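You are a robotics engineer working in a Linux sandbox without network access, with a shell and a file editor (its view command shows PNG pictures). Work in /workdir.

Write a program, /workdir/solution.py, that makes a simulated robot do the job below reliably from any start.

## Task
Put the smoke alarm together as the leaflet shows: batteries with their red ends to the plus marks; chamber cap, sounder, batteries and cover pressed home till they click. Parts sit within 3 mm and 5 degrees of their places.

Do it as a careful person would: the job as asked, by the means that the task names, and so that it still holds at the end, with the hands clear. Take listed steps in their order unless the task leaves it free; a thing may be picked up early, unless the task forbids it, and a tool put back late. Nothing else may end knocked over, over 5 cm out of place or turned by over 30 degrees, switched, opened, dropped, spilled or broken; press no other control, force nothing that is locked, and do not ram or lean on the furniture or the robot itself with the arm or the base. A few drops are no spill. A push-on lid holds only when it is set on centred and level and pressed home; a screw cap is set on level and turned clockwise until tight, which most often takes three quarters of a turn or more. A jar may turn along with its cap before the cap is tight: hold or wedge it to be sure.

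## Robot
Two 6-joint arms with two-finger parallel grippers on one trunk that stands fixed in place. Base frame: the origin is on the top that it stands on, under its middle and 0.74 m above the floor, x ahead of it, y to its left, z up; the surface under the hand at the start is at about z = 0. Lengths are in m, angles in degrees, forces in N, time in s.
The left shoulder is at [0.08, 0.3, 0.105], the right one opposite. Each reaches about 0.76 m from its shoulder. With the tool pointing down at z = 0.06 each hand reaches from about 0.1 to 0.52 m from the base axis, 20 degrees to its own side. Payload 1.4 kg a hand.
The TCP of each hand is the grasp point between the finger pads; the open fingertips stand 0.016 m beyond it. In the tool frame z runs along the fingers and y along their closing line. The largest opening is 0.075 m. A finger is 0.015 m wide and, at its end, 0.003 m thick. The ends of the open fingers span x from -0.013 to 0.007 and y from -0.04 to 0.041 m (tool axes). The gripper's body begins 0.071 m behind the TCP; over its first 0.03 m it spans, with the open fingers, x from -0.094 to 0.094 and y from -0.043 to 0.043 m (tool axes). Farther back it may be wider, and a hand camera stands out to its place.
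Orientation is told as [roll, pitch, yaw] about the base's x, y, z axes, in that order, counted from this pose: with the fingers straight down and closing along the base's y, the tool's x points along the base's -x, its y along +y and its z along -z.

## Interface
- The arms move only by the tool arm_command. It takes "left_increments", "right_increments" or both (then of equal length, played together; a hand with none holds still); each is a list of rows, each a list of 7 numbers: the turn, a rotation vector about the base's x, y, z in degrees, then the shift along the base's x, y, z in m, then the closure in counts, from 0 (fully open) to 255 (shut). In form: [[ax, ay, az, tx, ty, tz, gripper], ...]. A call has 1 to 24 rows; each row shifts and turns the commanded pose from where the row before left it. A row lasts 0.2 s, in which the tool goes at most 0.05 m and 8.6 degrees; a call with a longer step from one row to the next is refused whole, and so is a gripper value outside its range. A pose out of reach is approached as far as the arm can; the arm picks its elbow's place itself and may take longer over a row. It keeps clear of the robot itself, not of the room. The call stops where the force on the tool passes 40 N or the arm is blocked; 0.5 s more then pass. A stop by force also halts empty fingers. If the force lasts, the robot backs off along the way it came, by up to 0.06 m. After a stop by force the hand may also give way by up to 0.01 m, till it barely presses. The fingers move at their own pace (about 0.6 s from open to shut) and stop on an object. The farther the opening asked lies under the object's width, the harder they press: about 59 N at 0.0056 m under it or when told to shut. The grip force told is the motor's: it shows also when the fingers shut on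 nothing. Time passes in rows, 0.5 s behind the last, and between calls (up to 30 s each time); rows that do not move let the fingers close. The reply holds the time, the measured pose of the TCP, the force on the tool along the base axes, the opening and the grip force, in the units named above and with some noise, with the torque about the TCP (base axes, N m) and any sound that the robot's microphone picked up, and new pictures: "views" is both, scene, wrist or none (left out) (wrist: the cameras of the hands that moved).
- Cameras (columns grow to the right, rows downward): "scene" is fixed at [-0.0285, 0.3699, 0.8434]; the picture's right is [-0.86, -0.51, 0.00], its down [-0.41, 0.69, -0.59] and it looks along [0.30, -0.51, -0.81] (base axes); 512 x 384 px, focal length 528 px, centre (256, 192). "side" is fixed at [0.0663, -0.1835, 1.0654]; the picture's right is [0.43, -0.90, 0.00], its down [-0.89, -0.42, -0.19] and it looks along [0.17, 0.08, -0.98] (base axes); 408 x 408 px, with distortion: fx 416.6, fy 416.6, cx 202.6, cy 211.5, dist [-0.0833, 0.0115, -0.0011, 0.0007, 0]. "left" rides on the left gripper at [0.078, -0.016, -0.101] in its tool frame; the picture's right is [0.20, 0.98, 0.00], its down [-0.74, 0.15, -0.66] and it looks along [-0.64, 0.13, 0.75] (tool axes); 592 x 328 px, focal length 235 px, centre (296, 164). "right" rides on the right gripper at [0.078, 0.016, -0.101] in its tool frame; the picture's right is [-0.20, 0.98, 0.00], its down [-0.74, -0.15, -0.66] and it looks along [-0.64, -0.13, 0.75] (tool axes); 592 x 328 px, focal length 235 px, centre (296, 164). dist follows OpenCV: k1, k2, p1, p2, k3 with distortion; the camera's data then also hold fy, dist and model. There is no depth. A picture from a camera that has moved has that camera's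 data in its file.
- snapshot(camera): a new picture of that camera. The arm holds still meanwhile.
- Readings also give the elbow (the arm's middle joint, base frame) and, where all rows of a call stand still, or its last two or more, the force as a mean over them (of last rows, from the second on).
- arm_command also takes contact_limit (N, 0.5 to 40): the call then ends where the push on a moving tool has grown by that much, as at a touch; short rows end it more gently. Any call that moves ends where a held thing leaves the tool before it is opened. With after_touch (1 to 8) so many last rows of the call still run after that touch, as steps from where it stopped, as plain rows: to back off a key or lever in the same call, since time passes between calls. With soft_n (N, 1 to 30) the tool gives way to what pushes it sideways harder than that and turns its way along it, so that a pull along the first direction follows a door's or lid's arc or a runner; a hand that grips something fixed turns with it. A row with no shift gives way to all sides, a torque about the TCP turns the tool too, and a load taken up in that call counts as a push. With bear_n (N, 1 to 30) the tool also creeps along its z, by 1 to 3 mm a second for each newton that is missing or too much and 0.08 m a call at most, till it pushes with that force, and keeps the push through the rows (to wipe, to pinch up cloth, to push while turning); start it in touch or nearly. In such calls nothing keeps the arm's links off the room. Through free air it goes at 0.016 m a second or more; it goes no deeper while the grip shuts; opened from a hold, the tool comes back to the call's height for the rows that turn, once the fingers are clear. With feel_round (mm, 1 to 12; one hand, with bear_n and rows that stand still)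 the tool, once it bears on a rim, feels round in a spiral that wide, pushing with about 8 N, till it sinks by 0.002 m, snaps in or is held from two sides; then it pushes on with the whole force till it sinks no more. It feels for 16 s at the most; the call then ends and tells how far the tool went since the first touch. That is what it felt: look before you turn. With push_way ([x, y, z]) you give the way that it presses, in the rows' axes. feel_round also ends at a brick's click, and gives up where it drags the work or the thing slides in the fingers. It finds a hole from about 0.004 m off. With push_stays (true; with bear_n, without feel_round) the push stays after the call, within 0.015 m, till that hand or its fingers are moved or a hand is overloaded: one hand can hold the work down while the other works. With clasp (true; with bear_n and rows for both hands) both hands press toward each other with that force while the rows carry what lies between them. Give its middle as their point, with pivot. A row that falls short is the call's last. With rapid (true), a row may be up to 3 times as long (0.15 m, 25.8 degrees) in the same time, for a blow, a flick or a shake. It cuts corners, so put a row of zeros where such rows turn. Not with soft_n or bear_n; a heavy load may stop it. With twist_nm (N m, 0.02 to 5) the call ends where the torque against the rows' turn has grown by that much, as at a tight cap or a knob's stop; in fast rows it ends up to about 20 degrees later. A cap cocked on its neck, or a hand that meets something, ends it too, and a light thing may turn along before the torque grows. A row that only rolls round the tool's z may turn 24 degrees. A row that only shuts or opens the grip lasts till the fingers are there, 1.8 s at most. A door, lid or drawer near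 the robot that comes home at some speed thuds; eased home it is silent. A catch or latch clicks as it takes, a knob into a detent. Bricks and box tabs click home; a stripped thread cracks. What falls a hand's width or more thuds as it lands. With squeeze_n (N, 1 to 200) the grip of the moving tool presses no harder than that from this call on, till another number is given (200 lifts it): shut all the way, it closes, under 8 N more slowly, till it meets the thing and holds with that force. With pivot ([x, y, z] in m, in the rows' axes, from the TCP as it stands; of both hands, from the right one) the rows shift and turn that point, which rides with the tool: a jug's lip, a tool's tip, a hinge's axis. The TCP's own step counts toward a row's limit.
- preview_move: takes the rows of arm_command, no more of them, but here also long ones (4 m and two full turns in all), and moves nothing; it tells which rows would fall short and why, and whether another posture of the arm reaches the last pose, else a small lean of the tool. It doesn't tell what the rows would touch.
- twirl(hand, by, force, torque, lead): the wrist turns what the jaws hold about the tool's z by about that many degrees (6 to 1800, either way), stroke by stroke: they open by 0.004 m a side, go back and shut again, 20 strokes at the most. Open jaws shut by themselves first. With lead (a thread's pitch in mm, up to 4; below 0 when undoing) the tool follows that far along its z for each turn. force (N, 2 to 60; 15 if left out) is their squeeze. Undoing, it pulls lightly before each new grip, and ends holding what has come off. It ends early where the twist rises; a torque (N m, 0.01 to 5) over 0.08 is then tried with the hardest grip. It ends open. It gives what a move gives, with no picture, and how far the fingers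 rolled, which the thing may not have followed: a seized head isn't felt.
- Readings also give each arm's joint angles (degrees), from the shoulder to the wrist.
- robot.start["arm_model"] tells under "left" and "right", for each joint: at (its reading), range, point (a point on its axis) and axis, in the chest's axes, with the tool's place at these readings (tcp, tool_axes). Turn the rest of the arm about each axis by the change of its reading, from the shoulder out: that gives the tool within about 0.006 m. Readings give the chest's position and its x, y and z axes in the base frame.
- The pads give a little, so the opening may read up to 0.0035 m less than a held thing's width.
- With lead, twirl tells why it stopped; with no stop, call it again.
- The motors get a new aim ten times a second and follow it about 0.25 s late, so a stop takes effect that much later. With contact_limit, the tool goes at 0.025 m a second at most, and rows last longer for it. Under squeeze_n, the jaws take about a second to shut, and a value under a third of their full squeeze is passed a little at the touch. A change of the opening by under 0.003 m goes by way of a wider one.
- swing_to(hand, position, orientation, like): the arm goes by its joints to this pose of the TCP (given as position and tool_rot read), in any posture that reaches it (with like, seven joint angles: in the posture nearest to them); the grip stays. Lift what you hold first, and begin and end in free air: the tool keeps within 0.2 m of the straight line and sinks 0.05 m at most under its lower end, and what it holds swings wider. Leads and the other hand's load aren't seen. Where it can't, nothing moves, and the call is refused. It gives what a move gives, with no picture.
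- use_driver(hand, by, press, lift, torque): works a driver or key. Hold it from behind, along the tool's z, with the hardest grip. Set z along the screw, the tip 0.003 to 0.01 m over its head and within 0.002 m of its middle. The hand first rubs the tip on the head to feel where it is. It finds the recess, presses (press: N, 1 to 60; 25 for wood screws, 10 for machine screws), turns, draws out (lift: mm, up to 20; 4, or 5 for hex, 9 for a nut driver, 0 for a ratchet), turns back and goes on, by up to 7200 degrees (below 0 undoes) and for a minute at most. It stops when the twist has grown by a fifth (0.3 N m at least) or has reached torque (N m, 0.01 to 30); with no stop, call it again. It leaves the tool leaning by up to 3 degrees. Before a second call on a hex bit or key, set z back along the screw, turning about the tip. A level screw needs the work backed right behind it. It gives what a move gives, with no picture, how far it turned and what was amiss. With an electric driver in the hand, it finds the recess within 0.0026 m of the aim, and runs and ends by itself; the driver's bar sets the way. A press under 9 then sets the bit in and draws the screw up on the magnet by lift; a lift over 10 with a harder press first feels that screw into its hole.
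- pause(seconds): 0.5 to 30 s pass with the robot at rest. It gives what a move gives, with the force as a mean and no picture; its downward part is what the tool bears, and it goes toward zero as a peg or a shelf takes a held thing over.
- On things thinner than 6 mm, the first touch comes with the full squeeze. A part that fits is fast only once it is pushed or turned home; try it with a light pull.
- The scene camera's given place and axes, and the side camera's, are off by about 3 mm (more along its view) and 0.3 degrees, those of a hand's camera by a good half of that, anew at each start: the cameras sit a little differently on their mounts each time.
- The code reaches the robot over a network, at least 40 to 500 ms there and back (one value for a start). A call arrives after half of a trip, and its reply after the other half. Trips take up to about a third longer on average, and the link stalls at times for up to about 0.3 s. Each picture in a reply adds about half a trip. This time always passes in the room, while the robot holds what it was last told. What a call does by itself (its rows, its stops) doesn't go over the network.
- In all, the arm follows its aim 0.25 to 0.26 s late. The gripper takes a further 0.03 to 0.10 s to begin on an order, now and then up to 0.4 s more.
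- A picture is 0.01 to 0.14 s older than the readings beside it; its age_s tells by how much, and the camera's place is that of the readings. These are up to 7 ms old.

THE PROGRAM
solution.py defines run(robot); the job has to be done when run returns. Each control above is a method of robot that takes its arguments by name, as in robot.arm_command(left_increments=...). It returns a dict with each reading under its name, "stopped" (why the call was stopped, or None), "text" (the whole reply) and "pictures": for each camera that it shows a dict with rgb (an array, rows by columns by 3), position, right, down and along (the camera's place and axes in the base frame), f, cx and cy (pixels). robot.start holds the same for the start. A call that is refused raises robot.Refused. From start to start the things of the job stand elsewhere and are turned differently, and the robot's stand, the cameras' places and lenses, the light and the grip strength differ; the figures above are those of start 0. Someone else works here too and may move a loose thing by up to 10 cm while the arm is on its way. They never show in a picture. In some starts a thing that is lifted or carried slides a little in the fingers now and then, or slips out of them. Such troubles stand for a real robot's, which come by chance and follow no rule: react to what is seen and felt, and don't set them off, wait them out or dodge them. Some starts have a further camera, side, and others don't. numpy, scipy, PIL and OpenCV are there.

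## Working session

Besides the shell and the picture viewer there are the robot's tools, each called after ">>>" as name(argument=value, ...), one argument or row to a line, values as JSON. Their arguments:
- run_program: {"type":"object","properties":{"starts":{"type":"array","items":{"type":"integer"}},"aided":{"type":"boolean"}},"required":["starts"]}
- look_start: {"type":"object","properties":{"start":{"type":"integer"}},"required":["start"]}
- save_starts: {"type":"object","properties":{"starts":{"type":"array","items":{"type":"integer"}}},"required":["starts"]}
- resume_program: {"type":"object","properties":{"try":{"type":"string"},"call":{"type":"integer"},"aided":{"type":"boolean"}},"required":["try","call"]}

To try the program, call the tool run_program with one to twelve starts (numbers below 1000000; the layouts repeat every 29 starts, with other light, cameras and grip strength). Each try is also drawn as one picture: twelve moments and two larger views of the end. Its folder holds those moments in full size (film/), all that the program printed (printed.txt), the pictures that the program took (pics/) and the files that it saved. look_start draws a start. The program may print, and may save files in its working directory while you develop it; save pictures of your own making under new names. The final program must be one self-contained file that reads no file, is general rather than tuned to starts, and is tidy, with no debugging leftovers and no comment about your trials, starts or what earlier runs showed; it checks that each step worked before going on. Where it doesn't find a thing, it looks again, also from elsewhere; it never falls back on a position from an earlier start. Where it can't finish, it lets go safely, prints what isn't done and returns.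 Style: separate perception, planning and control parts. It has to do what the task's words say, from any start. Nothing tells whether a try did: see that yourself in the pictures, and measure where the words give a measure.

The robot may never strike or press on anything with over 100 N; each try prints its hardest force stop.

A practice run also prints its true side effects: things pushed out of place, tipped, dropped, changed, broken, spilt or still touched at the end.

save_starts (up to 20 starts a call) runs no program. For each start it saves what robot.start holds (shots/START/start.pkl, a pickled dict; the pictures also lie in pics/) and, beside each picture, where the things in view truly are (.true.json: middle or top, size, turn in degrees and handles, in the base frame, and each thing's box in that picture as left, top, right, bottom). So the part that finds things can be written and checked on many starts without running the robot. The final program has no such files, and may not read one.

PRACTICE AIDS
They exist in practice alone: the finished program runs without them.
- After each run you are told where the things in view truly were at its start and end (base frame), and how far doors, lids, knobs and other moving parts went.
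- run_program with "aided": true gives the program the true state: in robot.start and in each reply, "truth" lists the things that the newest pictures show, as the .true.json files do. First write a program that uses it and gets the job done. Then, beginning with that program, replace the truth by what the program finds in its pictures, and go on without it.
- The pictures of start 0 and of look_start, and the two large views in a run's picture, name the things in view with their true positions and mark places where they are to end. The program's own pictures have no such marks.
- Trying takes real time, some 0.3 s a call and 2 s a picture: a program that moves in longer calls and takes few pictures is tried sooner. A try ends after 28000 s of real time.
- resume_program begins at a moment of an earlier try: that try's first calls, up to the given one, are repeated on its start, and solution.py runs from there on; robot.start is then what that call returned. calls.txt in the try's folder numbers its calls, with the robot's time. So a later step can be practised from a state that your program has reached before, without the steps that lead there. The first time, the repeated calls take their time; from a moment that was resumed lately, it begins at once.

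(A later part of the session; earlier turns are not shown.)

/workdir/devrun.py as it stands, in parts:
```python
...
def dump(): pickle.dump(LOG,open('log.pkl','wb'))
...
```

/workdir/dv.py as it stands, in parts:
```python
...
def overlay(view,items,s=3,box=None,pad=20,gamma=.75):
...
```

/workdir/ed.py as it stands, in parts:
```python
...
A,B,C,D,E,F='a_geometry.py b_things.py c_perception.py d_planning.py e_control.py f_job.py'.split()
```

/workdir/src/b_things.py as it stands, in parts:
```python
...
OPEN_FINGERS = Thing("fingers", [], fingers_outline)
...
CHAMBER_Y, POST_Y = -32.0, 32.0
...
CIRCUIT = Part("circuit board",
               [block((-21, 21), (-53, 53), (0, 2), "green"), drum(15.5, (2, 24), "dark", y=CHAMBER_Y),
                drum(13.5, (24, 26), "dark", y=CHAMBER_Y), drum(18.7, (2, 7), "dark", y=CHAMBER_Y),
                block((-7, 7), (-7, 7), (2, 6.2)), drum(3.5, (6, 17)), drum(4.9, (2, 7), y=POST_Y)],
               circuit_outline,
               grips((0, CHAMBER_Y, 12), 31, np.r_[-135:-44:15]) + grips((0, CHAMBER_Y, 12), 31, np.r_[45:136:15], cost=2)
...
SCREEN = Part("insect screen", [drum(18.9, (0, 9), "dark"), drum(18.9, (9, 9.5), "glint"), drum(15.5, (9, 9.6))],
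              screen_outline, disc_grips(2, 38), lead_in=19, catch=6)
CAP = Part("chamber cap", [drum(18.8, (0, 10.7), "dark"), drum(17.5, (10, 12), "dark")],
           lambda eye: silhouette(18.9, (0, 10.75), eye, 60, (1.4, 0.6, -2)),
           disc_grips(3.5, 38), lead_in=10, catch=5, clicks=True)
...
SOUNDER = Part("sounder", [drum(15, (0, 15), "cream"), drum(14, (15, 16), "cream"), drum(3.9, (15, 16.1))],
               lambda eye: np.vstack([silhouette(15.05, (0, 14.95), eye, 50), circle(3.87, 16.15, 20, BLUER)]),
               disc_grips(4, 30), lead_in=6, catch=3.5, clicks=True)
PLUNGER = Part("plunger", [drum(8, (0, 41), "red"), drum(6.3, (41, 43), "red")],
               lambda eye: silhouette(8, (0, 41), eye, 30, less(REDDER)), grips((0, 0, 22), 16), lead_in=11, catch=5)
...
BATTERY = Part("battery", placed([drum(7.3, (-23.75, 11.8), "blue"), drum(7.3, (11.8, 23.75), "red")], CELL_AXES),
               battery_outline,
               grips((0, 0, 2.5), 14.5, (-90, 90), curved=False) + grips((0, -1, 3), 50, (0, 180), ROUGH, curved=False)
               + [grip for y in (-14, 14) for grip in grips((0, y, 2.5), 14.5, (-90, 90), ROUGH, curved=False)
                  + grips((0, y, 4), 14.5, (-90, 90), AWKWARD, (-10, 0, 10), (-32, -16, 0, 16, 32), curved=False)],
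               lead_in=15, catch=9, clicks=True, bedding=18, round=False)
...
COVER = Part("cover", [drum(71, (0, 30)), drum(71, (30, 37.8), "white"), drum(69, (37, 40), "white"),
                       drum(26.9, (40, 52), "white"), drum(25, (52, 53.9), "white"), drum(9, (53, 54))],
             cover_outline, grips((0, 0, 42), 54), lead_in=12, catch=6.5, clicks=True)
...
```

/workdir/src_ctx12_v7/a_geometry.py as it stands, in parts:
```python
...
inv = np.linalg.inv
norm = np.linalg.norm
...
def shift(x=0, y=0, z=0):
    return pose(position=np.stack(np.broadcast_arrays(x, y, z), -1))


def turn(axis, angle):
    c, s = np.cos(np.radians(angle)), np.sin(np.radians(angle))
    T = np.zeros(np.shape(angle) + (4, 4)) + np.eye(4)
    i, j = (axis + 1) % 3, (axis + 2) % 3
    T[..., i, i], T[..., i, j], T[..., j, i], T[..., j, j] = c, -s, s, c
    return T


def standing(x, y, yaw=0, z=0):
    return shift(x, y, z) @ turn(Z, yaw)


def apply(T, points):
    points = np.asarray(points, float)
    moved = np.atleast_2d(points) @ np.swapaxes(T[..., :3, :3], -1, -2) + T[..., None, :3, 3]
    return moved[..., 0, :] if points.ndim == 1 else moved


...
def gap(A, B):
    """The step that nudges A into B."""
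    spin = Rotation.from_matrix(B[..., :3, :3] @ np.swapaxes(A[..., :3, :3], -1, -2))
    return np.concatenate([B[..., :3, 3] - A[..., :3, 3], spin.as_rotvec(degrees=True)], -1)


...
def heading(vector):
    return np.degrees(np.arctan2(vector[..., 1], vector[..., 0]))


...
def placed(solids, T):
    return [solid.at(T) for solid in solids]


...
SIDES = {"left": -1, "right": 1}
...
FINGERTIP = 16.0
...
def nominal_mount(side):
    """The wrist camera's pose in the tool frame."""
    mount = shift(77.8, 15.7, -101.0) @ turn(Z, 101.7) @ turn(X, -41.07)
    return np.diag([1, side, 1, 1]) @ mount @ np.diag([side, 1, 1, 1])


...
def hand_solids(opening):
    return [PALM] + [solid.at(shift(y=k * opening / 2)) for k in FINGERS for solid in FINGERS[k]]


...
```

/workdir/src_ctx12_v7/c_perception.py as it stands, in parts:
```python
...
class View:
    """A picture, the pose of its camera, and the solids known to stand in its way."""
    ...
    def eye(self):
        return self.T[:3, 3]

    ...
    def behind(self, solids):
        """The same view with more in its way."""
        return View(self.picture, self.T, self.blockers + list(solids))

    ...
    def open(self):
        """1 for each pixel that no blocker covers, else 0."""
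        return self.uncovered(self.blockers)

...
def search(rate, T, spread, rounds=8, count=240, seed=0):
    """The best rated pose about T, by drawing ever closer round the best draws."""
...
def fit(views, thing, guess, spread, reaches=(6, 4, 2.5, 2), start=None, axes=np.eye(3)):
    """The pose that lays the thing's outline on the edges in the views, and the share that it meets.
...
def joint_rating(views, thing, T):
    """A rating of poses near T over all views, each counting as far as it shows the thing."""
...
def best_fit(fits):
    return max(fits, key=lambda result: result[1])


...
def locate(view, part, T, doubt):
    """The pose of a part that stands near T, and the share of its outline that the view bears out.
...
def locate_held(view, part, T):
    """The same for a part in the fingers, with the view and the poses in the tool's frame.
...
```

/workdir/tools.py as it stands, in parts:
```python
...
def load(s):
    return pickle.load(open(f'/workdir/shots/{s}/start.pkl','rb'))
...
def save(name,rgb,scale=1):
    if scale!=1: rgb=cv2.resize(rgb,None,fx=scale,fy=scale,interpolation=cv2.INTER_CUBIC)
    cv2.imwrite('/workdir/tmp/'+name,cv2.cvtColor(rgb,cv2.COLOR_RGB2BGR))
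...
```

```bash
cd /workdir && cat > w1.py <<'E'
from devrun import *
from PIL import Image
def pic(f):
    j=json.load(open(f+'.json'));j['rgb']=np.array(Image.open(f+'.png').convert('RGB'));return j
D='runs/063_start494/pics/'
M=nominal_mount(SIDES['right'])
vs=[View(pic(D+k+'_right'),M) for k in ('008','012','017','021')]
F,sh=fit(vs,OPEN_FINGERS,np.eye(4),(2,2,2,1,1,1));M=inv(F)@M;print('mount',sh)
v=View(pic(D+'031_right'));tool=v.T@inv(M);v=v.behind(placed(hand_solids(55),tool))
T,sh=locate(v,CIRCUIT,standing(107,130,-72),15);T,sh=fit([v],CIRCUIT,T,(8,8,8,4,4,4));print(sh,T[:3,3],heading(T[:3,0]))
H=inv(tool)@T;H=shift(y=-apply(H,(0,CHAMBER_Y,12))[Y])@H
ims=[overlay(v,[(CIRCUIT,T)],3,(230,50,410,220))]
for k in ('036','040','042','049','052'):
    v=View(pic(D+k+'_right'),M,hand_solids(29.4))
    T,sh=locate_held(v,CIRCUIT,H);print(k,'%.2f'%sh,gap(H,T))
    p=apply(inv(H),(3,0,FINGERTIP))
    for a in (-12,-6,6,12):
        G=H@shift(*p)@turn(Z,a)@shift(*-p);U,s=fit([v],CIRCUIT,G,(1.5,1.5,.5,.3,1,1.5));print('   ',a,'%.2f'%s,gap(H,U))
    ims.append(overlay(v,[(CIRCUIT,T)],3,(230,50,410,220)))
    if sh>.65: H=T
save('a.png',np.vstack([np.hstack(ims[:3]),np.hstack(ims[3:])]))
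E
python3 w1.py; ls runs/*/log.pkl | wc -l; sed -n 1,80p src/a_geometry.py
```

```text
mount 0.9318181818181818
0.864516129032258 [107.83 132.68   7.26] -72.24334480215775
036 0.72 [-0.15 -0.43 -1.8  -0.01 -0.06 -0.35]
    -12 0.35 [-3.88 -6.9  -0.29  0.17  0.12 12.03]
    -6 0.72 [-0.15 -0.58 -1.66  0.04  0.28  0.08]
    6 0.70 [-0.16 -0.38 -1.81 -0.09 -0.25 -0.55]
    12 0.30 [  2.73   4.38  -0.2    0.02   0.5  -11.31]
040 0.29 [ 3.06 -1.    0.03  0.14  0.23 -1.88]
    -12 0.19 [-2.49 -6.21 -0.11  0.14  0.44 11.75]
    -6 0.15 [-0.43 -4.35  0.16 -0.08 -0.63  5.7 ]
    6 0.29 [ 4.35  1.02 -0.03 -0.1   0.05 -3.14]
    12 0.20 [  6.08   6.23  -0.27  -0.18   1.75 -13.57]
042 0.23 [ 3.17  1.01  0.26 -0.06 -1.07 -1.81]
    -12 0.19 [-0.75 -6.92  0.13  0.13  0.65 12.24]
    -6 0.23 [ 1.79 -2.44  0.05  0.05  1.67  5.84]
    6 0.30 [ 4.62  2.91  0.08 -0.   -0.1  -4.9 ]
    12 0.29 [ 6.46  5.17  0.15 -0.04  0.25 -9.91]
049 0.24 [ 3.24  1.13  0.36 -0.07  0.73 -1.07]
    -12 0.16 [-0.94 -6.77  0.36 -0.11 -0.45 12.31]
    -6 0.24 [ 1.13 -2.87  0.22 -0.07  0.68  6.49]
    6 0.36 [ 5.01  3.81  0.19 -0.1   0.64 -6.79]
    12 0.46 [ 6.27  5.1   0.57 -0.2   1.42 -9.64]
052 0.24 [ 3.38  0.97  0.41 -0.09  1.13 -1.22]
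    -12 0.18 [-0.84 -6.72  0.26 -0.05 -0.07 12.24]
    -6 0.23 [ 1.1  -2.66  0.24 -0.08  0.52  6.06]
    6 0.34 [ 4.93  3.74  0.35 -0.01  0.59 -6.79]
    12 0.48 [ 6.31  4.92  0.95 -0.13  1.93 -9.52]
65
"""Assembles the smoke alarm with two arms and their wrist cameras.

Lengths are in mm and angles in degrees. Poses are 4 x 4 matrices.
"""
import re
from contextlib import suppress
from functools import cached_property
from itertools import islice, product

import cv2
import numpy as np
from scipy.optimize import least_squares
from scipy.spatial import ConvexHull
from scipy.spatial.transform import Rotation

inv = np.linalg.inv
norm = np.linalg.norm
X, Y, Z = 0, 1, 2


class Setback(Exception):
    """A step did not work out."""


class Surprise(Setback):
    """Things turned out to lie otherwise than a plan took them to."""


class Blocked(Setback):
    """An arm has no way to where it should go."""


# =============================================================================
# Geometry
# =============================================================================

def pose(rotation=np.eye(3), position=(0, 0, 0)):
    rotation, position = np.asarray(rotation), np.asarray(position)
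    T = np.zeros(np.broadcast_shapes(rotation.shape[:-2], position.shape[:-1]) + (4, 4))
    T[..., :3, :3], T[..., :3, 3], T[..., 3, 3] = rotation, position, 1
    return T


def shift(x=0, y=0, z=0):
    return pose(position=np.stack(np.broadcast_arrays(x, y, z), -1))


def turn(axis, angle):
    c, s = np.cos(np.radians(angle)), np.sin(np.radians(angle))
    T = np.zeros(np.shape(angle) + (4, 4)) + np.eye(4)
    i, j = (axis + 1) % 3, (axis + 2) % 3
    T[..., i, i], T[..., i, j], T[..., j, i], T[..., j, j] = c, -s, s, c
    return T


def standing(x, y, yaw=0, z=0):
    return shift(x, y, z) @ turn(Z, yaw)


def apply(T, points):
    points = np.asarray(points, float)
    moved = np.atleast_2d(points) @ np.swapaxes(T[..., :3, :3], -1, -2) + T[..., None, :3, 3]
    return moved[..., 0, :] if points.ndim == 1 else moved


def nudged(T, step):
    """T shifted by step[:3] and turned about its own origin by step[3:], in outer axes."""
    step = np.asarray(step, float)
    spin = Rotation.from_rotvec(step[..., 3:].reshape(-1, 3), degrees=True).as_matrix().reshape(step.shape[:-1] + (3, 3))
    return pose(spin @ T[..., :3, :3], T[..., :3, 3] + step[..., :3])


def gap(A, B):
    """The step that nudges A into B."""
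    spin = Rotation.from_matrix(B[..., :3, :3] @ np.swapaxes(A[..., :3, :3], -1, -2))
    return np.concatenate([B[..., :3, 3] - A[..., :3, 3], spin.as_rotvec(degrees=True)], -1)


def distance(A, B):
    return norm((A - B)[:3, 3])
```

View /workdir/tmp/a.png

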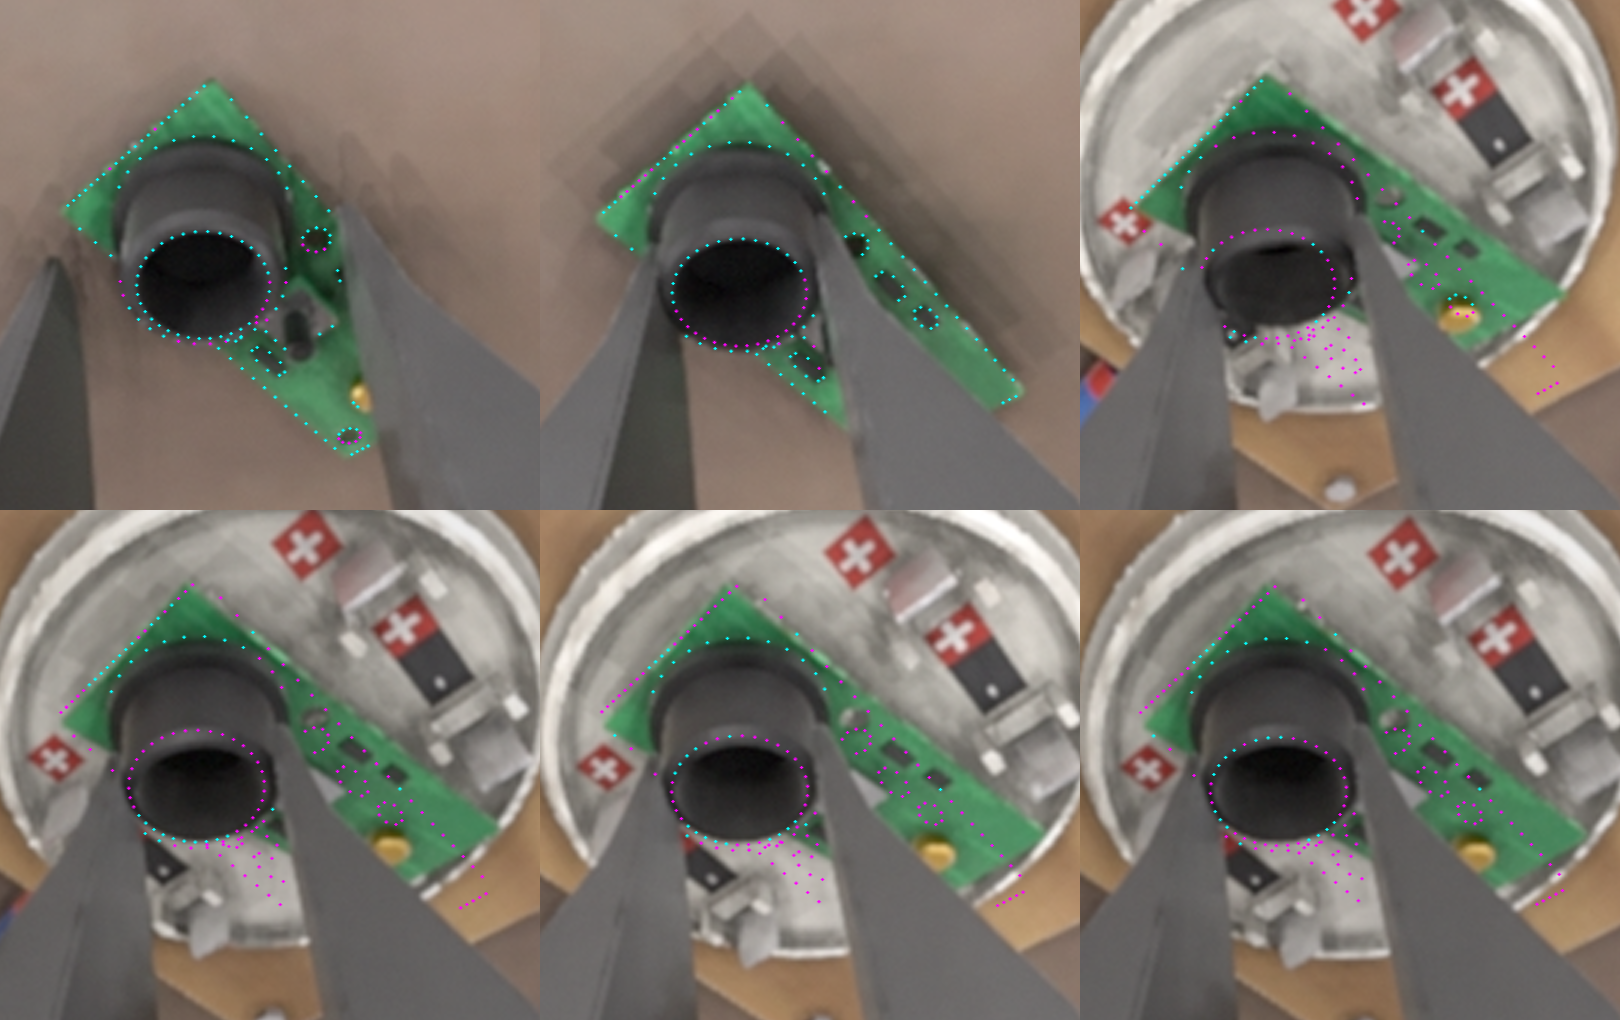

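```bash
cd /workdir && cat > w2.py <<'E'
from w1 import *
print('-----')
ims=[]
for k in ('040','042','049','052','061','101'):
    v=View(pic(D+k+'_right'),M,hand_solids(29.4))
    t0=time.time()
    R=[]
    for seed in range(3):
        S,r=search(joint_rating([v],CIRCUIT,H),H,(5,5,3,3,7,7),seed=seed)
        R.append(fit([v],CIRCUIT,H,(6,6,4,3,7,7),(8,5,3,2,2),S));print(k,'search %.2f share %.2f'%(r,R[-1][1]),gap(H,R[-1][0]),'tips',apply(R[-1][0],(0,CHAMBER_Y,12))-apply(H,(0,CHAMBER_Y,12)))
    ims.append(overlay(v,[(CIRCUIT,best_fit(R)[0])],3,(230,50,410,220)));print(time.time()-t0)
save('a.png',np.vstack([np.hstack(ims[:3]),np.hstack(ims[3:])]))
E
python3 w2.py | sed -n '/-----/,$p'
cat > w3.py <<'E'
from devrun import *
import collections
S=collections.defaultdict(list);H=[]
for f in sorted(glob.glob('runs/*/log.pkl')):
    try: L=pickle.load(open(f,'rb'))
    except Exception: continue
    for r in L:
        if isinstance(r,dict) and r.get('tag')=='hold' and 'share' in r:
            S[r['name']].append(r['share']);r['run']=f.split('/')[1];H.append(r)
for k,v in S.items(): print(k,len(v),np.percentile(v,[0,1,5,25,50]),np.mean(np.array(v)<.65))
pickle.dump(H,open('tmp/holds.pkl','wb'))
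E
python3 w3.py; ls -la tmp/holds.pkl
```

```text
-----
040 search 0.74 share 0.81 [ 8.65  2.76 10.41  1.88 15.57 -5.9 ] tips [2.57 0.73 3.12]
040 search 0.76 share 0.83 [ 8.64  2.78 10.44  1.82 15.61 -5.88] tips [2.56 0.75 3.15]
040 search 0.76 share 0.82 [ 8.6   2.75 10.47  1.88 15.54 -5.96] tips [2.52 0.7  3.2 ]
0.3902394771575928
042 search 0.71 share 0.76 [ 5.96  3.86  8.03 -1.06  9.77 -7.25] tips [1.28 0.39 4.04]
042 search 0.73 share 0.77 [ 5.97  3.87  8.02 -1.07  9.79 -7.22] tips [1.3  0.4  4.02]
042 search 0.72 share 0.77 [ 5.99  3.84  7.96 -1.02  9.76 -7.24] tips [1.32 0.39 3.96]
0.389484167098999
049 search 0.72 share 0.76 [ 5.16  4.28  7.28 -1.49  7.54 -8.19] tips [0.77 0.29 4.4 ]
049 search 0.73 share 0.76 [ 5.18  4.28  7.24 -1.48  7.59 -8.17] tips [0.79 0.3  4.33]
049 search 0.72 share 0.76 [ 5.17  4.29  7.25 -1.49  7.58 -8.17] tips [0.78 0.31 4.35]
0.3899967670440674
052 search 0.71 share 0.78 [ 5.06  4.28  7.4  -1.61  7.51 -8.22] tips [0.67 0.24 4.57]
052 search 0.72 share 0.77 [ 5.12  4.28  7.32 -1.65  7.55 -8.22] tips [0.72 0.23 4.48]
052 search 0.71 share 0.77 [ 5.07  4.3   7.4  -1.65  7.53 -8.27] tips [0.67 0.23 4.57]
0.39169883728027344
061 search 0.72 share 0.79 [ 5.01  4.33  7.18 -1.43  7.2  -8.23] tips [0.71 0.32 4.43]
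061 search 0.72 share 0.79 [ 5.02  4.34  7.15 -1.4   7.2  -8.21] tips [0.72 0.35 4.39]
061 search 0.73 share 0.79 [ 5.01  4.33  7.17 -1.4   7.2  -8.2 ] tips [0.71 0.35 4.41]
0.3709888458251953
101 search 0.73 share 0.77 [ 3.64  4.99  5.75 -1.63  3.32 -9.36] tips [-0.11  0.42  4.78]
101 search 0.72 share 0.79 [ 3.68  4.99  5.74 -1.69  3.33 -9.37] tips [-0.08  0.4   4.79]
101 search 0.73 share 0.78 [ 3.7   4.99  5.68 -1.67  3.32 -9.37] tips [-0.05  0.41  4.72]
0.3689706325531006
circuit board 100 [0.68 0.68 0.78 0.82 0.84] 0.0
insect screen 62 [0.33 0.36 0.44 0.76 0.85] 0.20967741935483872
chamber cap 100 [0.37 0.37 0.7  0.8  0.85] 0.05
sounder 89 [0.68 0.72 0.8  0.89 0.93] 0.0
plunger 56 [0.61 0.63 0.66 0.93 0.98] 0.017857142857142856
battery 132 [0.56 0.6  0.66 0.76 0.83] 0.03787878787878788
cover 57 [0.66 0.67 0.75 0.86 0.93] 0.0
-rw-r--r-- 1 agent agent 349606381 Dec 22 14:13 tmp/holds.pkl
```

View /workdir/tmp/a.png

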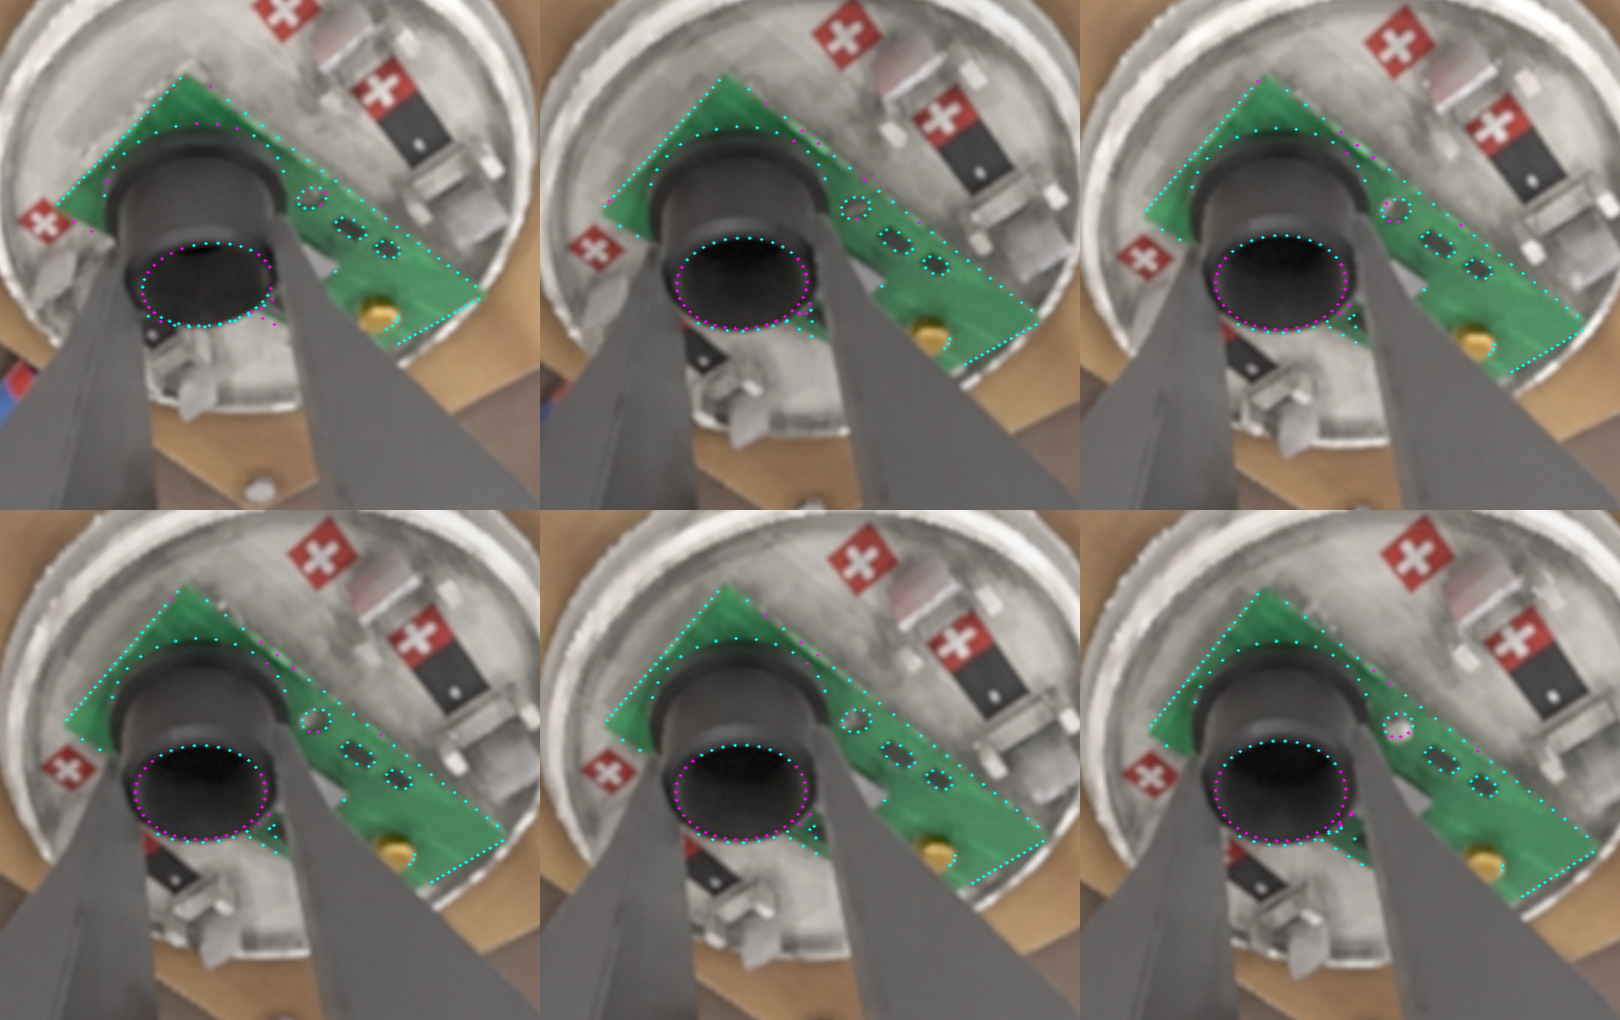

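```bash
cd /workdir && cp -r src src_ctx13_v7 && cat ed.py && cat > w4.py <<'E'
from devrun import *
import collections
H=pickle.load(open('tmp/holds.pkl','rb'))
P={p.name:p for p in (CIRCUIT,SCREEN,CAP,SOUNDER,PLUNGER,BATTERY,COVER)}
def wide(view,part,T):
    spin=.01 if part.round else 1.5
    spread=(5,1+2*spin,4,.3+spin,8,5*spin)
    start,r=search(joint_rating([view],part,T),T,spread)
    return fit([view],part.in_hand,T,spread,(8,5,3,2,2),start)
def err(part,A,B):
    c=part.corners.mean(0);a=np.degrees(np.arccos(np.clip(A[:3,Y if part is BATTERY else Z]@B[:3,Y if part is BATTERY else Z],-1,1)))
    return norm(apply(A,c)-apply(B,c)),a
if __name__=='__main__':
  rng=np.random.default_rng(0);S=collections.defaultdict(list)
  for r in H[int(sys.argv[1])::2]:
    part=P[r['name']];v=View(r['pic'],r['mount'],hand_solids(r['opening']))
    if r['share']<.6:
        T,s=wide(v,part,r['guess']);print('LOW',r['run'],r['n'],r['name'],'%.2f -> %.2f'%(r['share'],s),np.array(err(part,T,r['guess'])));continue
    if rng.random()<.5: continue
    tip=np.array([0,0,10.])
    G=shift(*tip+rng.normal(size=3)*(2,0,3))@turn(Y,rng.uniform(8,22)*rng.choice([-1,1]))@turn(Z,rng.normal()*5*(part is CIRCUIT))@shift(*-tip)@r['T']
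    T0,s0=locate_held(v,part,G);T,s=wide(v,part,G)
    S[r['name']].append((r['share'],s0,*err(part,T0,r['T']),s,*err(part,T,r['T'])))
  for k,a in S.items():
    a=np.array(a);print(k,len(a));ok0=(a[:,2]<2)&(a[:,3]<3);ok=(a[:,5]<2)&(a[:,6]<3)
    print('  now: accepted',(a[:,1]>.65).sum(),'right',((a[:,1]>.65)&ok0).sum())
    use=(a[:,1]<=.65)&(a[:,4]>np.maximum(.72,a[:,1]+.15))
    print('  wide: used',use.sum(),'right',(use&ok).sum(),'wrong ones',a[use&~ok][:,4:].round(1).tolist())
E
nproc; (python3 w4.py 0 > tmp/o0.txt & python3 w4.py 1 > tmp/o1.txt; wait); cat tmp/o0.txt tmp/o1.txt
```

```text
def sub(path,a,b,count=1):
    path='/workdir/src/'+path
    s=open(path).read(); assert a in s,(path,a[:70]); open(path,'w').write(s.replace(a,b,count))
def span(path,a,b,new):
    path='/workdir/src/'+path
    s=open(path).read(); i=s.index(a); j=s.index(b,i) if b else len(s); open(path,'w').write(s[:i]+new+s[j:])
A,B,C,D,E,F='a_geometry.py b_things.py c_perception.py d_planning.py e_control.py f_job.py'.split()
2
LOW 024_start14 71 insect screen 0.59 -> 0.53 [ 7.15 15.03]
LOW 025_start17 98 insect screen 0.56 -> 0.63 [ 6.68 15.09]
LOW 025_start22 69 insect screen 0.51 -> 0.58 [ 6.55 13.46]
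LOW 031_start328 115 insect screen 0.45 -> 0.54 [ 7.04 13.92]
LOW 032_start333 74 insect screen 0.56 -> 0.57 [ 6.96 15.2 ]
LOW 033_start149 85 insect screen 0.33 -> 0.57 [ 6.27 13.55]
LOW 048_start471 71 insect screen 0.55 -> 0.57 [ 9.26 15.28]
LOW 055_start471 95 chamber cap 0.53 -> 0.43 [2.96 0.63]
LOW 056_start471 170 chamber cap 0.37 -> 0.47 [3.6  0.06]
circuit board 30
  now: accepted 11 right 11
  wide: used 12 right 12 wrong ones []
chamber cap 23
  now: accepted 16 right 8
  wide: used 2 right 1 wrong ones [[0.8, 7.5, 15.5]]
sounder 24
  now: accepted 24 right 23
  wide: used 0 right 0 wrong ones []
plunger 12
  now: accepted 10 right 2
  wide: used 0 right 0 wrong ones []
battery 36
  now: accepted 21 right 13
  wide: used 4 right 2 wrong ones [[0.8, 1.1, 3.3], [0.8, 2.5, 6.2]]
cover 16
  now: accepted 12 right 12
  wide: used 1 right 1 wrong ones []
insect screen 11
  now: accepted 8 right 7
  wide: used 0 right 0 wrong ones []
LOW 024_start14 231 battery 0.56 -> 0.66 [3.73 7.22]
LOW 024_start17 106 insect screen 0.49 -> 0.60 [ 6.67 14.71]
LOW 029_start23 79 insect screen 0.39 -> 0.55 [ 2.61 11.41]
LOW 032_start331 80 insect screen 0.44 -> 0.57 [ 7.78 14.61]
LOW 032_start341 82 insect screen 0.42 -> 0.48 [ 7.28 14.54]
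LOW 045_start397 79 insect screen 0.52 -> 0.59 [ 7.71 13.76]
LOW 055_start471 99 chamber cap 0.47 -> 0.49 [2.02 0.77]
LOW 056_start471 166 chamber cap 0.37 -> 0.42 [2.6  0.12]
circuit board 33
  now: accepted 15 right 15
  wide: used 8 right 8 wrong ones []
chamber cap 24
  now: accepted 16 right 10
  wide: used 5 right 3 wrong ones [[0.8, 2.1, 3.6], [0.7, 4.7, 10.5]]
sounder 25
  now: accepted 22 right 19
  wide: used 3 right 2 wrong ones [[0.8, 2.3, 2.4]]
plunger 10
  now: accepted 8 right 1
  wide: used 1 right 0 wrong ones [[0.8, 2.2, 1.0]]
battery 34
  now: accepted 18 right 13
  wide: used 8 right 3 wrong ones [[0.8, 3.2, 1.9], [0.8, 0.5, 3.1], [0.7, 2.2, 0.5], [0.8, 0.6, 3.2], [0.9, 3.7, 2.7]]
insect screen 10
  now: accepted 3 right 2
  wide: used 0 right 0 wrong ones []
cover 17
  now: accepted 11 right 11
  wide: used 1 right 1 wrong ones []
```

```bash
cd /workdir && cat src/e_control.py
```

```text
from d_planning import *  # BUILD-DROP
from notes import note  # BUILD-DROP


# =============================================================================
# Control
# =============================================================================

# How far each joint stops short of its aim, moving down and moving up.
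LEADS = np.array([(-0.15, -0.62, -0.36, -0.33, -0.33, -0.36), (0.15, 0.48, 0.36, 0.33, 0.33, 0.3)])
# The joints' stiffness, in N mm for each degree.
STIFFNESS = np.radians([80, 80, 80, 10, 10, 10]) * 1000
# With the hand straight ahead the fingertips are closest to where they are read to be.
AHEAD = np.array([0, 20, 80, 80, 90, 0.0])


class Arm:
    """One arm: its calibration, and moves that make up for its joints' friction and softness."""

    def __init__(self, robot, name):
        self.robot, self.name, self.side = robot, name, SIDES[name]
        self.errors, self.stand, self.mount = np.zeros(11), np.eye(4), nominal_mount(self.side)
        self.sightings, self.calibrated, self.clicks = [], False, 0
        self.closure = 0
        self.read(robot.start)
        self.hold(None, None)
        self.home, self.aim, self.strain = self.joints, self.joints, np.zeros(6)

    def read(self, reply):
        rotation = Rotation.from_euler("xyz", reply[self.name + "_tool_rot"], degrees=True).as_matrix()
        self.joints = inverse(self.side, pose(rotation, 1000 * np.array(reply[self.name + "_position"])) @ DOWN)
        self.opening = 1000 * reply[self.name + "_opening"]
        self.pictures = reply.get("pictures")
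        self.force = np.array(reply[self.name + "_wrist_force"])  # BUILD-DROP
        self.clicks += any(text.startswith("heard") and ("snap" in text or "click" in text) for text in reply["text"].splitlines())

    @property
    def offsets(self):
        return self.errors[:6]

    def tool_at(self, joints):
        return self.stand @ forward(self.side, joints + self.offsets)

    @property
    def tool(self):
        return self.tool_at(self.joints)

    def solve(self, tool):
        return inverse(self.side, inv(self.stand) @ tool) - self.offsets

    def balls(self, joints, opening=None, load=None):
        centres, radii, links = body_balls(self.side, joints + self.offsets, self.opening if opening is None else opening,
                                           self.load if load is None else load)
        return apply(self.stand, centres), radii, links

    def body_room(self, joints, opening=None, load=None):
        """How far the hand and its load are from the robot's own body."""
        load = self.load if load is None else load
        rooms = foot_room(apply(self.tool_at(joints), load[:, :3])) - load[:, 3]
        return np.minimum(guard_room(joints, self.opening if opening is None else opening), rooms.min(-1, initial=99))

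    def solids(self):
        return placed(arm_solids(self.side, self.joints + self.offsets, self.opening), self.stand)

    def call(self, control, aims, **options):
        """Hands one of the robot's controls a row for each aim."""
        tools = forward(self.side, np.vstack([self.aim, aims]))
        rows = [[*map(float, step[3:]), *map(float, step[:3] / 1000), self.closure] for step in gap(tools[:-1], tools[1:])]
        try:
            return control(**{self.name + "_increments": rows}, **options)
        except self.robot.Refused as refusal:
            raise Setback("a move of the %s arm was refused: %s" % (self.name, refusal))

    def first_barred(self, path):
        """The first posture on a path that the robot would not let the arm take, or None."""
        weights = np.abs(np.diff(path, axis=0)).max(1) / np.clip(guard_room(path[1:], self.opening), 10, 60)
        aims = path[1:][np.searchsorted(np.cumsum(weights), np.linspace(0, 0.9999 * weights.sum(), 25)[1:])]
        short = re.search(r"row (\d+):", self.call(self.robot.preview_move, aims)["text"])
        note("barred", short and (int(short[1]), aims[int(short[1]) - 1], guard_room(aims[int(short[1]) - 1], self.opening)))
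        return short and aims[int(short[1]) - 1]

    def send(self, aims, **options):
        """Plays a row for each aim. Returns False if the arm was stopped on the way."""
        aims = np.clip(aims, JOINT_LOW + 0.2, JOINT_HIGH - 0.2)
        for first in range(0, len(aims), 24):
            batch = aims[first:first + 24]
            reply = self.call(self.robot.arm_command, batch, **options)
            self.read(reply)
            self.aim, stopped = batch[-1], reply["stopped"] or any("out of reach" in key for key in reply)
            if stopped:
                self.relax(reply)
            if self.emptied:
                raise Setback("the %s slipped out of the fingers" % self.item.thing.name)
            if stopped:
                return False
        return True

    def relax(self, reply):
        """After a stop: aims the arm at where the reply shows it, so that it pushes no longer."""
        self.aim, self.strain = self.joints, np.zeros(6)
        position, orientation, like = (reply[self.name + reading] for reading in ("_position", "_tool_rot", "_joint angles"))
        with suppress(self.robot.Refused):
            self.read(self.robot.swing_to(hand=self.name, position=position, orientation=orientation, like=like))

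    def spaced(self, waypoints, stride):
        """Aims along the waypoints, at most a stride apart at the tool and closer at both ends."""
        path = through(waypoints)
        tools = forward(self.side, path)
        steps = gap(tools[:-1], tools[1:])
        cost = np.maximum(norm(steps[:, :3], axis=1) / stride, norm(steps[:, 3:], axis=1) / 7.5)
        rows = np.r_[0, np.cumsum(cost)]
        marks = np.linspace(0, rows[-1], int(rows[-1]) + 2)[1:]
        if len(marks) > 1:
            marks = np.sort(np.r_[marks, marks[0] / 3, marks[-1] - marks[0] / 3])
        return np.transpose([np.interp(marks, rows, joint) for joint in path.T])

    def follow(self, legs):
        """Moves along legs of joint waypoints, slowing down at the end of each."""
        if legs:
            legs = [np.array(leg) for leg in legs]
            legs[-1][-1] += np.where(legs[-1][-1] > legs[-1][-2], LEADS[1], LEADS[0])
            legs[0][0], self.strain = self.aim, np.zeros(6)
            if not self.send(np.vstack([self.spaced(leg, 30) for leg in legs])):
                raise Setback("the %s arm was stopped on its way" % self.name)

    def shortfall(self, tool):
        """The joint motion that takes the tool to a pose, leaving alone what is near enough."""
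        way = self.solve(tool) - self.joints
        if not np.isfinite(way).all():
            raise Setback("out of the %s arm's reach" % self.name)
        way[3:] *= np.abs(way[3:]) > 0.3
        slopes = jacobian(self.side, self.joints + self.offsets)[:3, :3]
        way[:3] += np.linalg.solve(slopes, gap(self.tool_at(self.joints + way), tool)[:3])
        way[:3] *= np.abs(way[:3]) * norm(slopes, axis=0) > 0.25
        return way

    def step(self, tool, force=0, stride=10, **options):
        """One straight move toward a pose, pressing down with the force if the hand is held up.

        Each joint is aimed past its goal by what it lags and by what the force bends it.
        """
        way, here = self.shortfall(tool), self.tool
        lag = np.clip(self.aim - self.strain - self.joints, 2 * LEADS[0] - 0.3, 2 * LEADS[1] + 0.3) * (not force)
        line_step = gap(here, self.tool_at(self.joints + way))
        count = int(max(norm(line_step[:3]) / stride, norm(line_step[3:]) / 5)) + 1
        stations = self.solve(nudged(here, line_step * np.linspace(0, 1, count + 1)[:, None]))
        if not np.isfinite(stations).all():
            raise Setback("out of the %s arm's reach" % self.name)
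        ways = np.where(way != 0, np.diff(stations, axis=0), 0)
        self.strain = -force * np.degrees(jacobian(self.side, self.joints + self.offsets)[Z]) / STIFFNESS
        aims = self.strain + stations[1:] + np.where(
            ways > 0, np.maximum(LEADS[1], lag), np.where(ways < 0, np.minimum(LEADS[0], lag), lag))
        if not self.send(np.vstack([self.spaced([self.aim, aims[0]], 8), aims[1:], aims[-1]]), **options):
            raise Setback("the %s hand met something" % self.name)

    def settle(self, tool, tolerance=0.5, tries=6):
        for _ in range(tries):
            miss = gap(self.tool, tool)
            if max(norm(miss[:2]), abs(miss[2]) / 2, norm(miss[3:]) / 1.5) < tolerance:
                break
            self.step(tool)

    def grip(self, opening, **options):
        closure = int(np.clip(255 * (1 - opening / OPENING), 0, 255))
        if closure != self.closure:
            self.closure = closure
            self.send([self.aim] * 3, **options)

    def hold(self, item, T):
        """Notes that the hand holds an item, at T in the tool's frame."""
        self.item, self.held, self.load = item, T, load_balls(item.thing, T) if item else NO_LOAD
        self.width = self.opening

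    @property
    def emptied(self):
        return self.item is not None and self.opening < self.width - 4

    def rest(self):
        """Stands still for a moment and takes new readings."""
        self.read(self.robot.pause(seconds=0.8))

    def look(self):
        for _ in range(4):
            before = self.joints
            if not self.send([self.aim], views="wrist"):
                raise Setback("the %s arm was stopped while it looked" % self.name)
            if np.abs(self.joints - before).max() < 0.4:
                break
        return View(self.pictures[self.name], self.tool @ self.mount, placed(hand_solids(self.opening), self.tool))

    def anchor(self, camera):
        """Shifts the arm's model so that the camera is where it has been seen to be."""
        self.stand = camera @ inv(self.tool @ self.mount) @ self.stand

    def calibrate_mount(self, views):
        """Finds the camera's place on the hand from pictures of the open fingers."""
        views = [View(view.picture, self.mount) for view in views]
        fingers, share = fit(views, OPEN_FINGERS, np.eye(4), (2, 2, 2, 0.1, 0.1, 0.1), (9, 6, 4, 2.5, 2))
        if share > 0.5:
            self.mount = inv(fingers) @ self.mount

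    def calibrate_joints(self, base, doubt):
        """Fits joint offsets, and a shift and tilt of the whole arm, to all sightings of the base.

        Returns the pose of the base, which may lie off the given one by about the doubt.
        """
        joints, seen = (np.array(column) for column in zip(*self.sightings))
        spreads = np.outer(norm(seen[:, :3, 3], axis=1) / 200, (0.6, 0.6, 0.6, 0.2, 0.2, 0.2))
        foot = shift(*shoulder(self.side))

        def misses(unknowns):
            self.errors = unknowns[:11]
            self.stand = nudged(foot, np.r_[self.errors[6:], 0]) @ inv(foot)
            return np.r_[(gap(self.tool_at(joints) @ self.mount @ seen, base @ standing(*unknowns[11:])) / spreads).ravel(),
                         gap(self.tool_at(AHEAD), forward(self.side, AHEAD))[:2] / 3,
                         unknowns / (1, 2, 2, 4, 4, 4, 20, 20, 10, 0.8, 0.8, doubt, doubt, doubt / 5)]

        unknowns = least_squares(misses, np.r_[self.errors, 0, 0, 0], loss="soft_l1").x
        misses(unknowns)
        return base @ standing(*unknowns[11:])
```

```bash
cd /workdir && grep -n "def leaning" -A22 src/d_planning.py; grep -n "def resting_places" -A28 src/d_planning.py;  grep -n "def clearance" -A32 src/d_planning.py
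```

```text
139:def leaning(arm, tools, most=30):
140-    """Joint angles for tool poses, each leaning outward as little as brings it within reach."""
141-    tools = np.asarray(tools)
142-    across = turn(Z, heading(apply(tools, -np.array(TCP_OFFSET)) - shoulder(arm.side)))[..., :3, Y]
143-    joints = arm.solve(tools)
144-    for lean in range(3, most + 1, 3):
145-        short = joint_room(joints, slice(1, 4)) <= 4
146-        if short.any():
147-            joints = np.where(short[..., None], arm.solve(nudged(tools, np.concatenate([0 * across, -lean * across], -1))), joints)
148-    return joints
149-
150-
151-def underside(arm, joints):
152-    """The height of the lowest point of the hand and its load."""
153-    centres, radii, links = arm.balls(joints)
154-    return (centres[..., Z] - radii)[..., links >= 2].min(-1)
155-
156-
157-def withdrawn(arm, joints, radii, height):
158-    """The joint angles with the hand brought between two radii and its underside up to the height, or None."""
159-    T = arm.tool_at(joints)
160-    way = (apply(T, -np.array(TCP_OFFSET)) - shoulder(arm.side)) * (1, 1, 0)
161-    T = shift(*way * (np.clip(norm(way), *radii) / norm(way) - 1)) @ T
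378:def resting_places(bench, plan):
379-    """Poses in which a held part can be put down, the handiest first."""
380-    places = [plan.start] + [standing(*spot, yaw) for spot in free_spots(bench, plan.arm, plan.item, plan.start)[:5]
381-                             for yaw in ([0] if plan.item.thing.round else (0, 90, 180, 270))]
382-    choices = [best_spin(bench, plan.arm, plan.item, T, plan.grip.closed, (7,)) for T in places]
383-    return [T for merit, T, _ in sorted(choices, key=lambda choice: -min(choice[0], 9)) if merit > -np.inf]
384-
385-
386-def plan_relay(bench, arm, item, seat, least):
387-    """A transfer by either arm to a place from which the given arm can take the item to its seat.
388-
389-    Both transfers must have more than the least merit.
390-    """
391-    for rank in (ROUGH, AWKWARD):
392-        picks = [pick for carrier in bench.arms for pick in plan_picks(bench, carrier, item, item.T, rank)]
393-        if any(pick.merit > 2 for pick in picks):
394-            break
395-    for pick in picks:
396-        pick.merit += 4 * (pick.arm is arm)
397-    picks = sorted(picks, key=lambda pick: -pick.merit)[:6]
398-    plans = []
399-    for spot in free_spots(bench, arm, item, item.T)[:30] if picks else []:
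400-        for yaw in [0] if item.thing.round else range(0, 360, 45):
401-            T = standing(*spot, yaw)
402-            first = plan_transfer(bench, picks, T)
403-            second = first and plan_transfer(bench, plan_picks(bench, arm, item, T, FINE)[:3], seat)
404-            if second and min(first.merit, second.merit) > least:
405-                plans.append((first.merit + second.merit, first))
406-        if len(plans) > 1:
100:    def clearance(self, arm, joints, opening=None, load=None, without=None):
101-        """The gap between an arm and everything else, with the other arm parked, for each row of joint angles."""
102-        opening = arm.opening if opening is None else opening
103-        centres, radii, links = arm.balls(joints, opening, load)
104-        gaps = centres[..., Z] - radii + np.where(radii < 12, 10, 0)
105-        for solid, margin in zip(placed(WALLS, self.base) + [self.easel()], (0, np.where(links < 2, -20, 0), 10)):
106-            gaps = np.minimum(gaps, solid.clearance(centres) - radii - margin)
107-        gaps, hand, big = np.minimum(gaps.min(-1), 2 * arm.body_room(joints, opening, load) - 3), links >= 2, radii > 11
108-        low, high = centres[..., hand, :].reshape(-1, 3).min(0) - 90, centres[..., hand, :].reshape(-1, 3).max(0) + 90
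109-        for solids, balls in ((ROBOT_FEET, ~big), (self.solids(without), hand)):
110-            for solid in solids:
111-                if (solid.corners.max(0) > low).all() and (solid.corners.min(0) < high).all():
112-                    gaps = np.minimum(gaps, (solid.clearance(centres[..., balls, :]) - radii[balls]).min(-1))
113-        other = next(other for other in self.arms if other is not arm)
114-        theirs, sizes, _ = other.balls(other.home, OPENING, NO_LOAD)
115-        apart = norm(centres[..., radii > 9, None, :] - theirs[sizes > 9], axis=-1) - radii[radii > 9, None] - sizes[sizes > 9]
116-        return np.minimum(gaps, apart.min((-1, -2)) - 20)
117-
118-
119-def load_balls(part, T):
120-    """Balls that cover the underside of a part at T, and points all over the rest of it."""
121-    grid = np.mgrid[-72:73:18, -72:73:18].reshape(2, -1).T
122-    inner = np.c_[grid, np.ones(len(grid))]
123-    inner = inner[np.min([solid.clearance(inner) for solid in part.solids], 0) < 0]
124-    hull = part.corners[ConvexHull(part.corners).vertices]
125-    points = np.vstack([hull[hull[:, Z] < 3], hull[hull[:, Z] >= 3][::3]])
126-    return np.vstack([np.c_[apply(T, inner + (0, 0, 9.5)), np.full(len(inner), 10.5)],
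127-                      np.c_[apply(T, points), np.zeros(len(points))]])
128-
129-
130-def between(start, end, step=2.5):
131-    count = int(np.abs((end - start) * (1, 1, 1, 0.7, 0.7, 0.35)).max() / step) + 1
132-    return start + (end - start) * np.linspace(0, 1, count + 1)[:, None]
```

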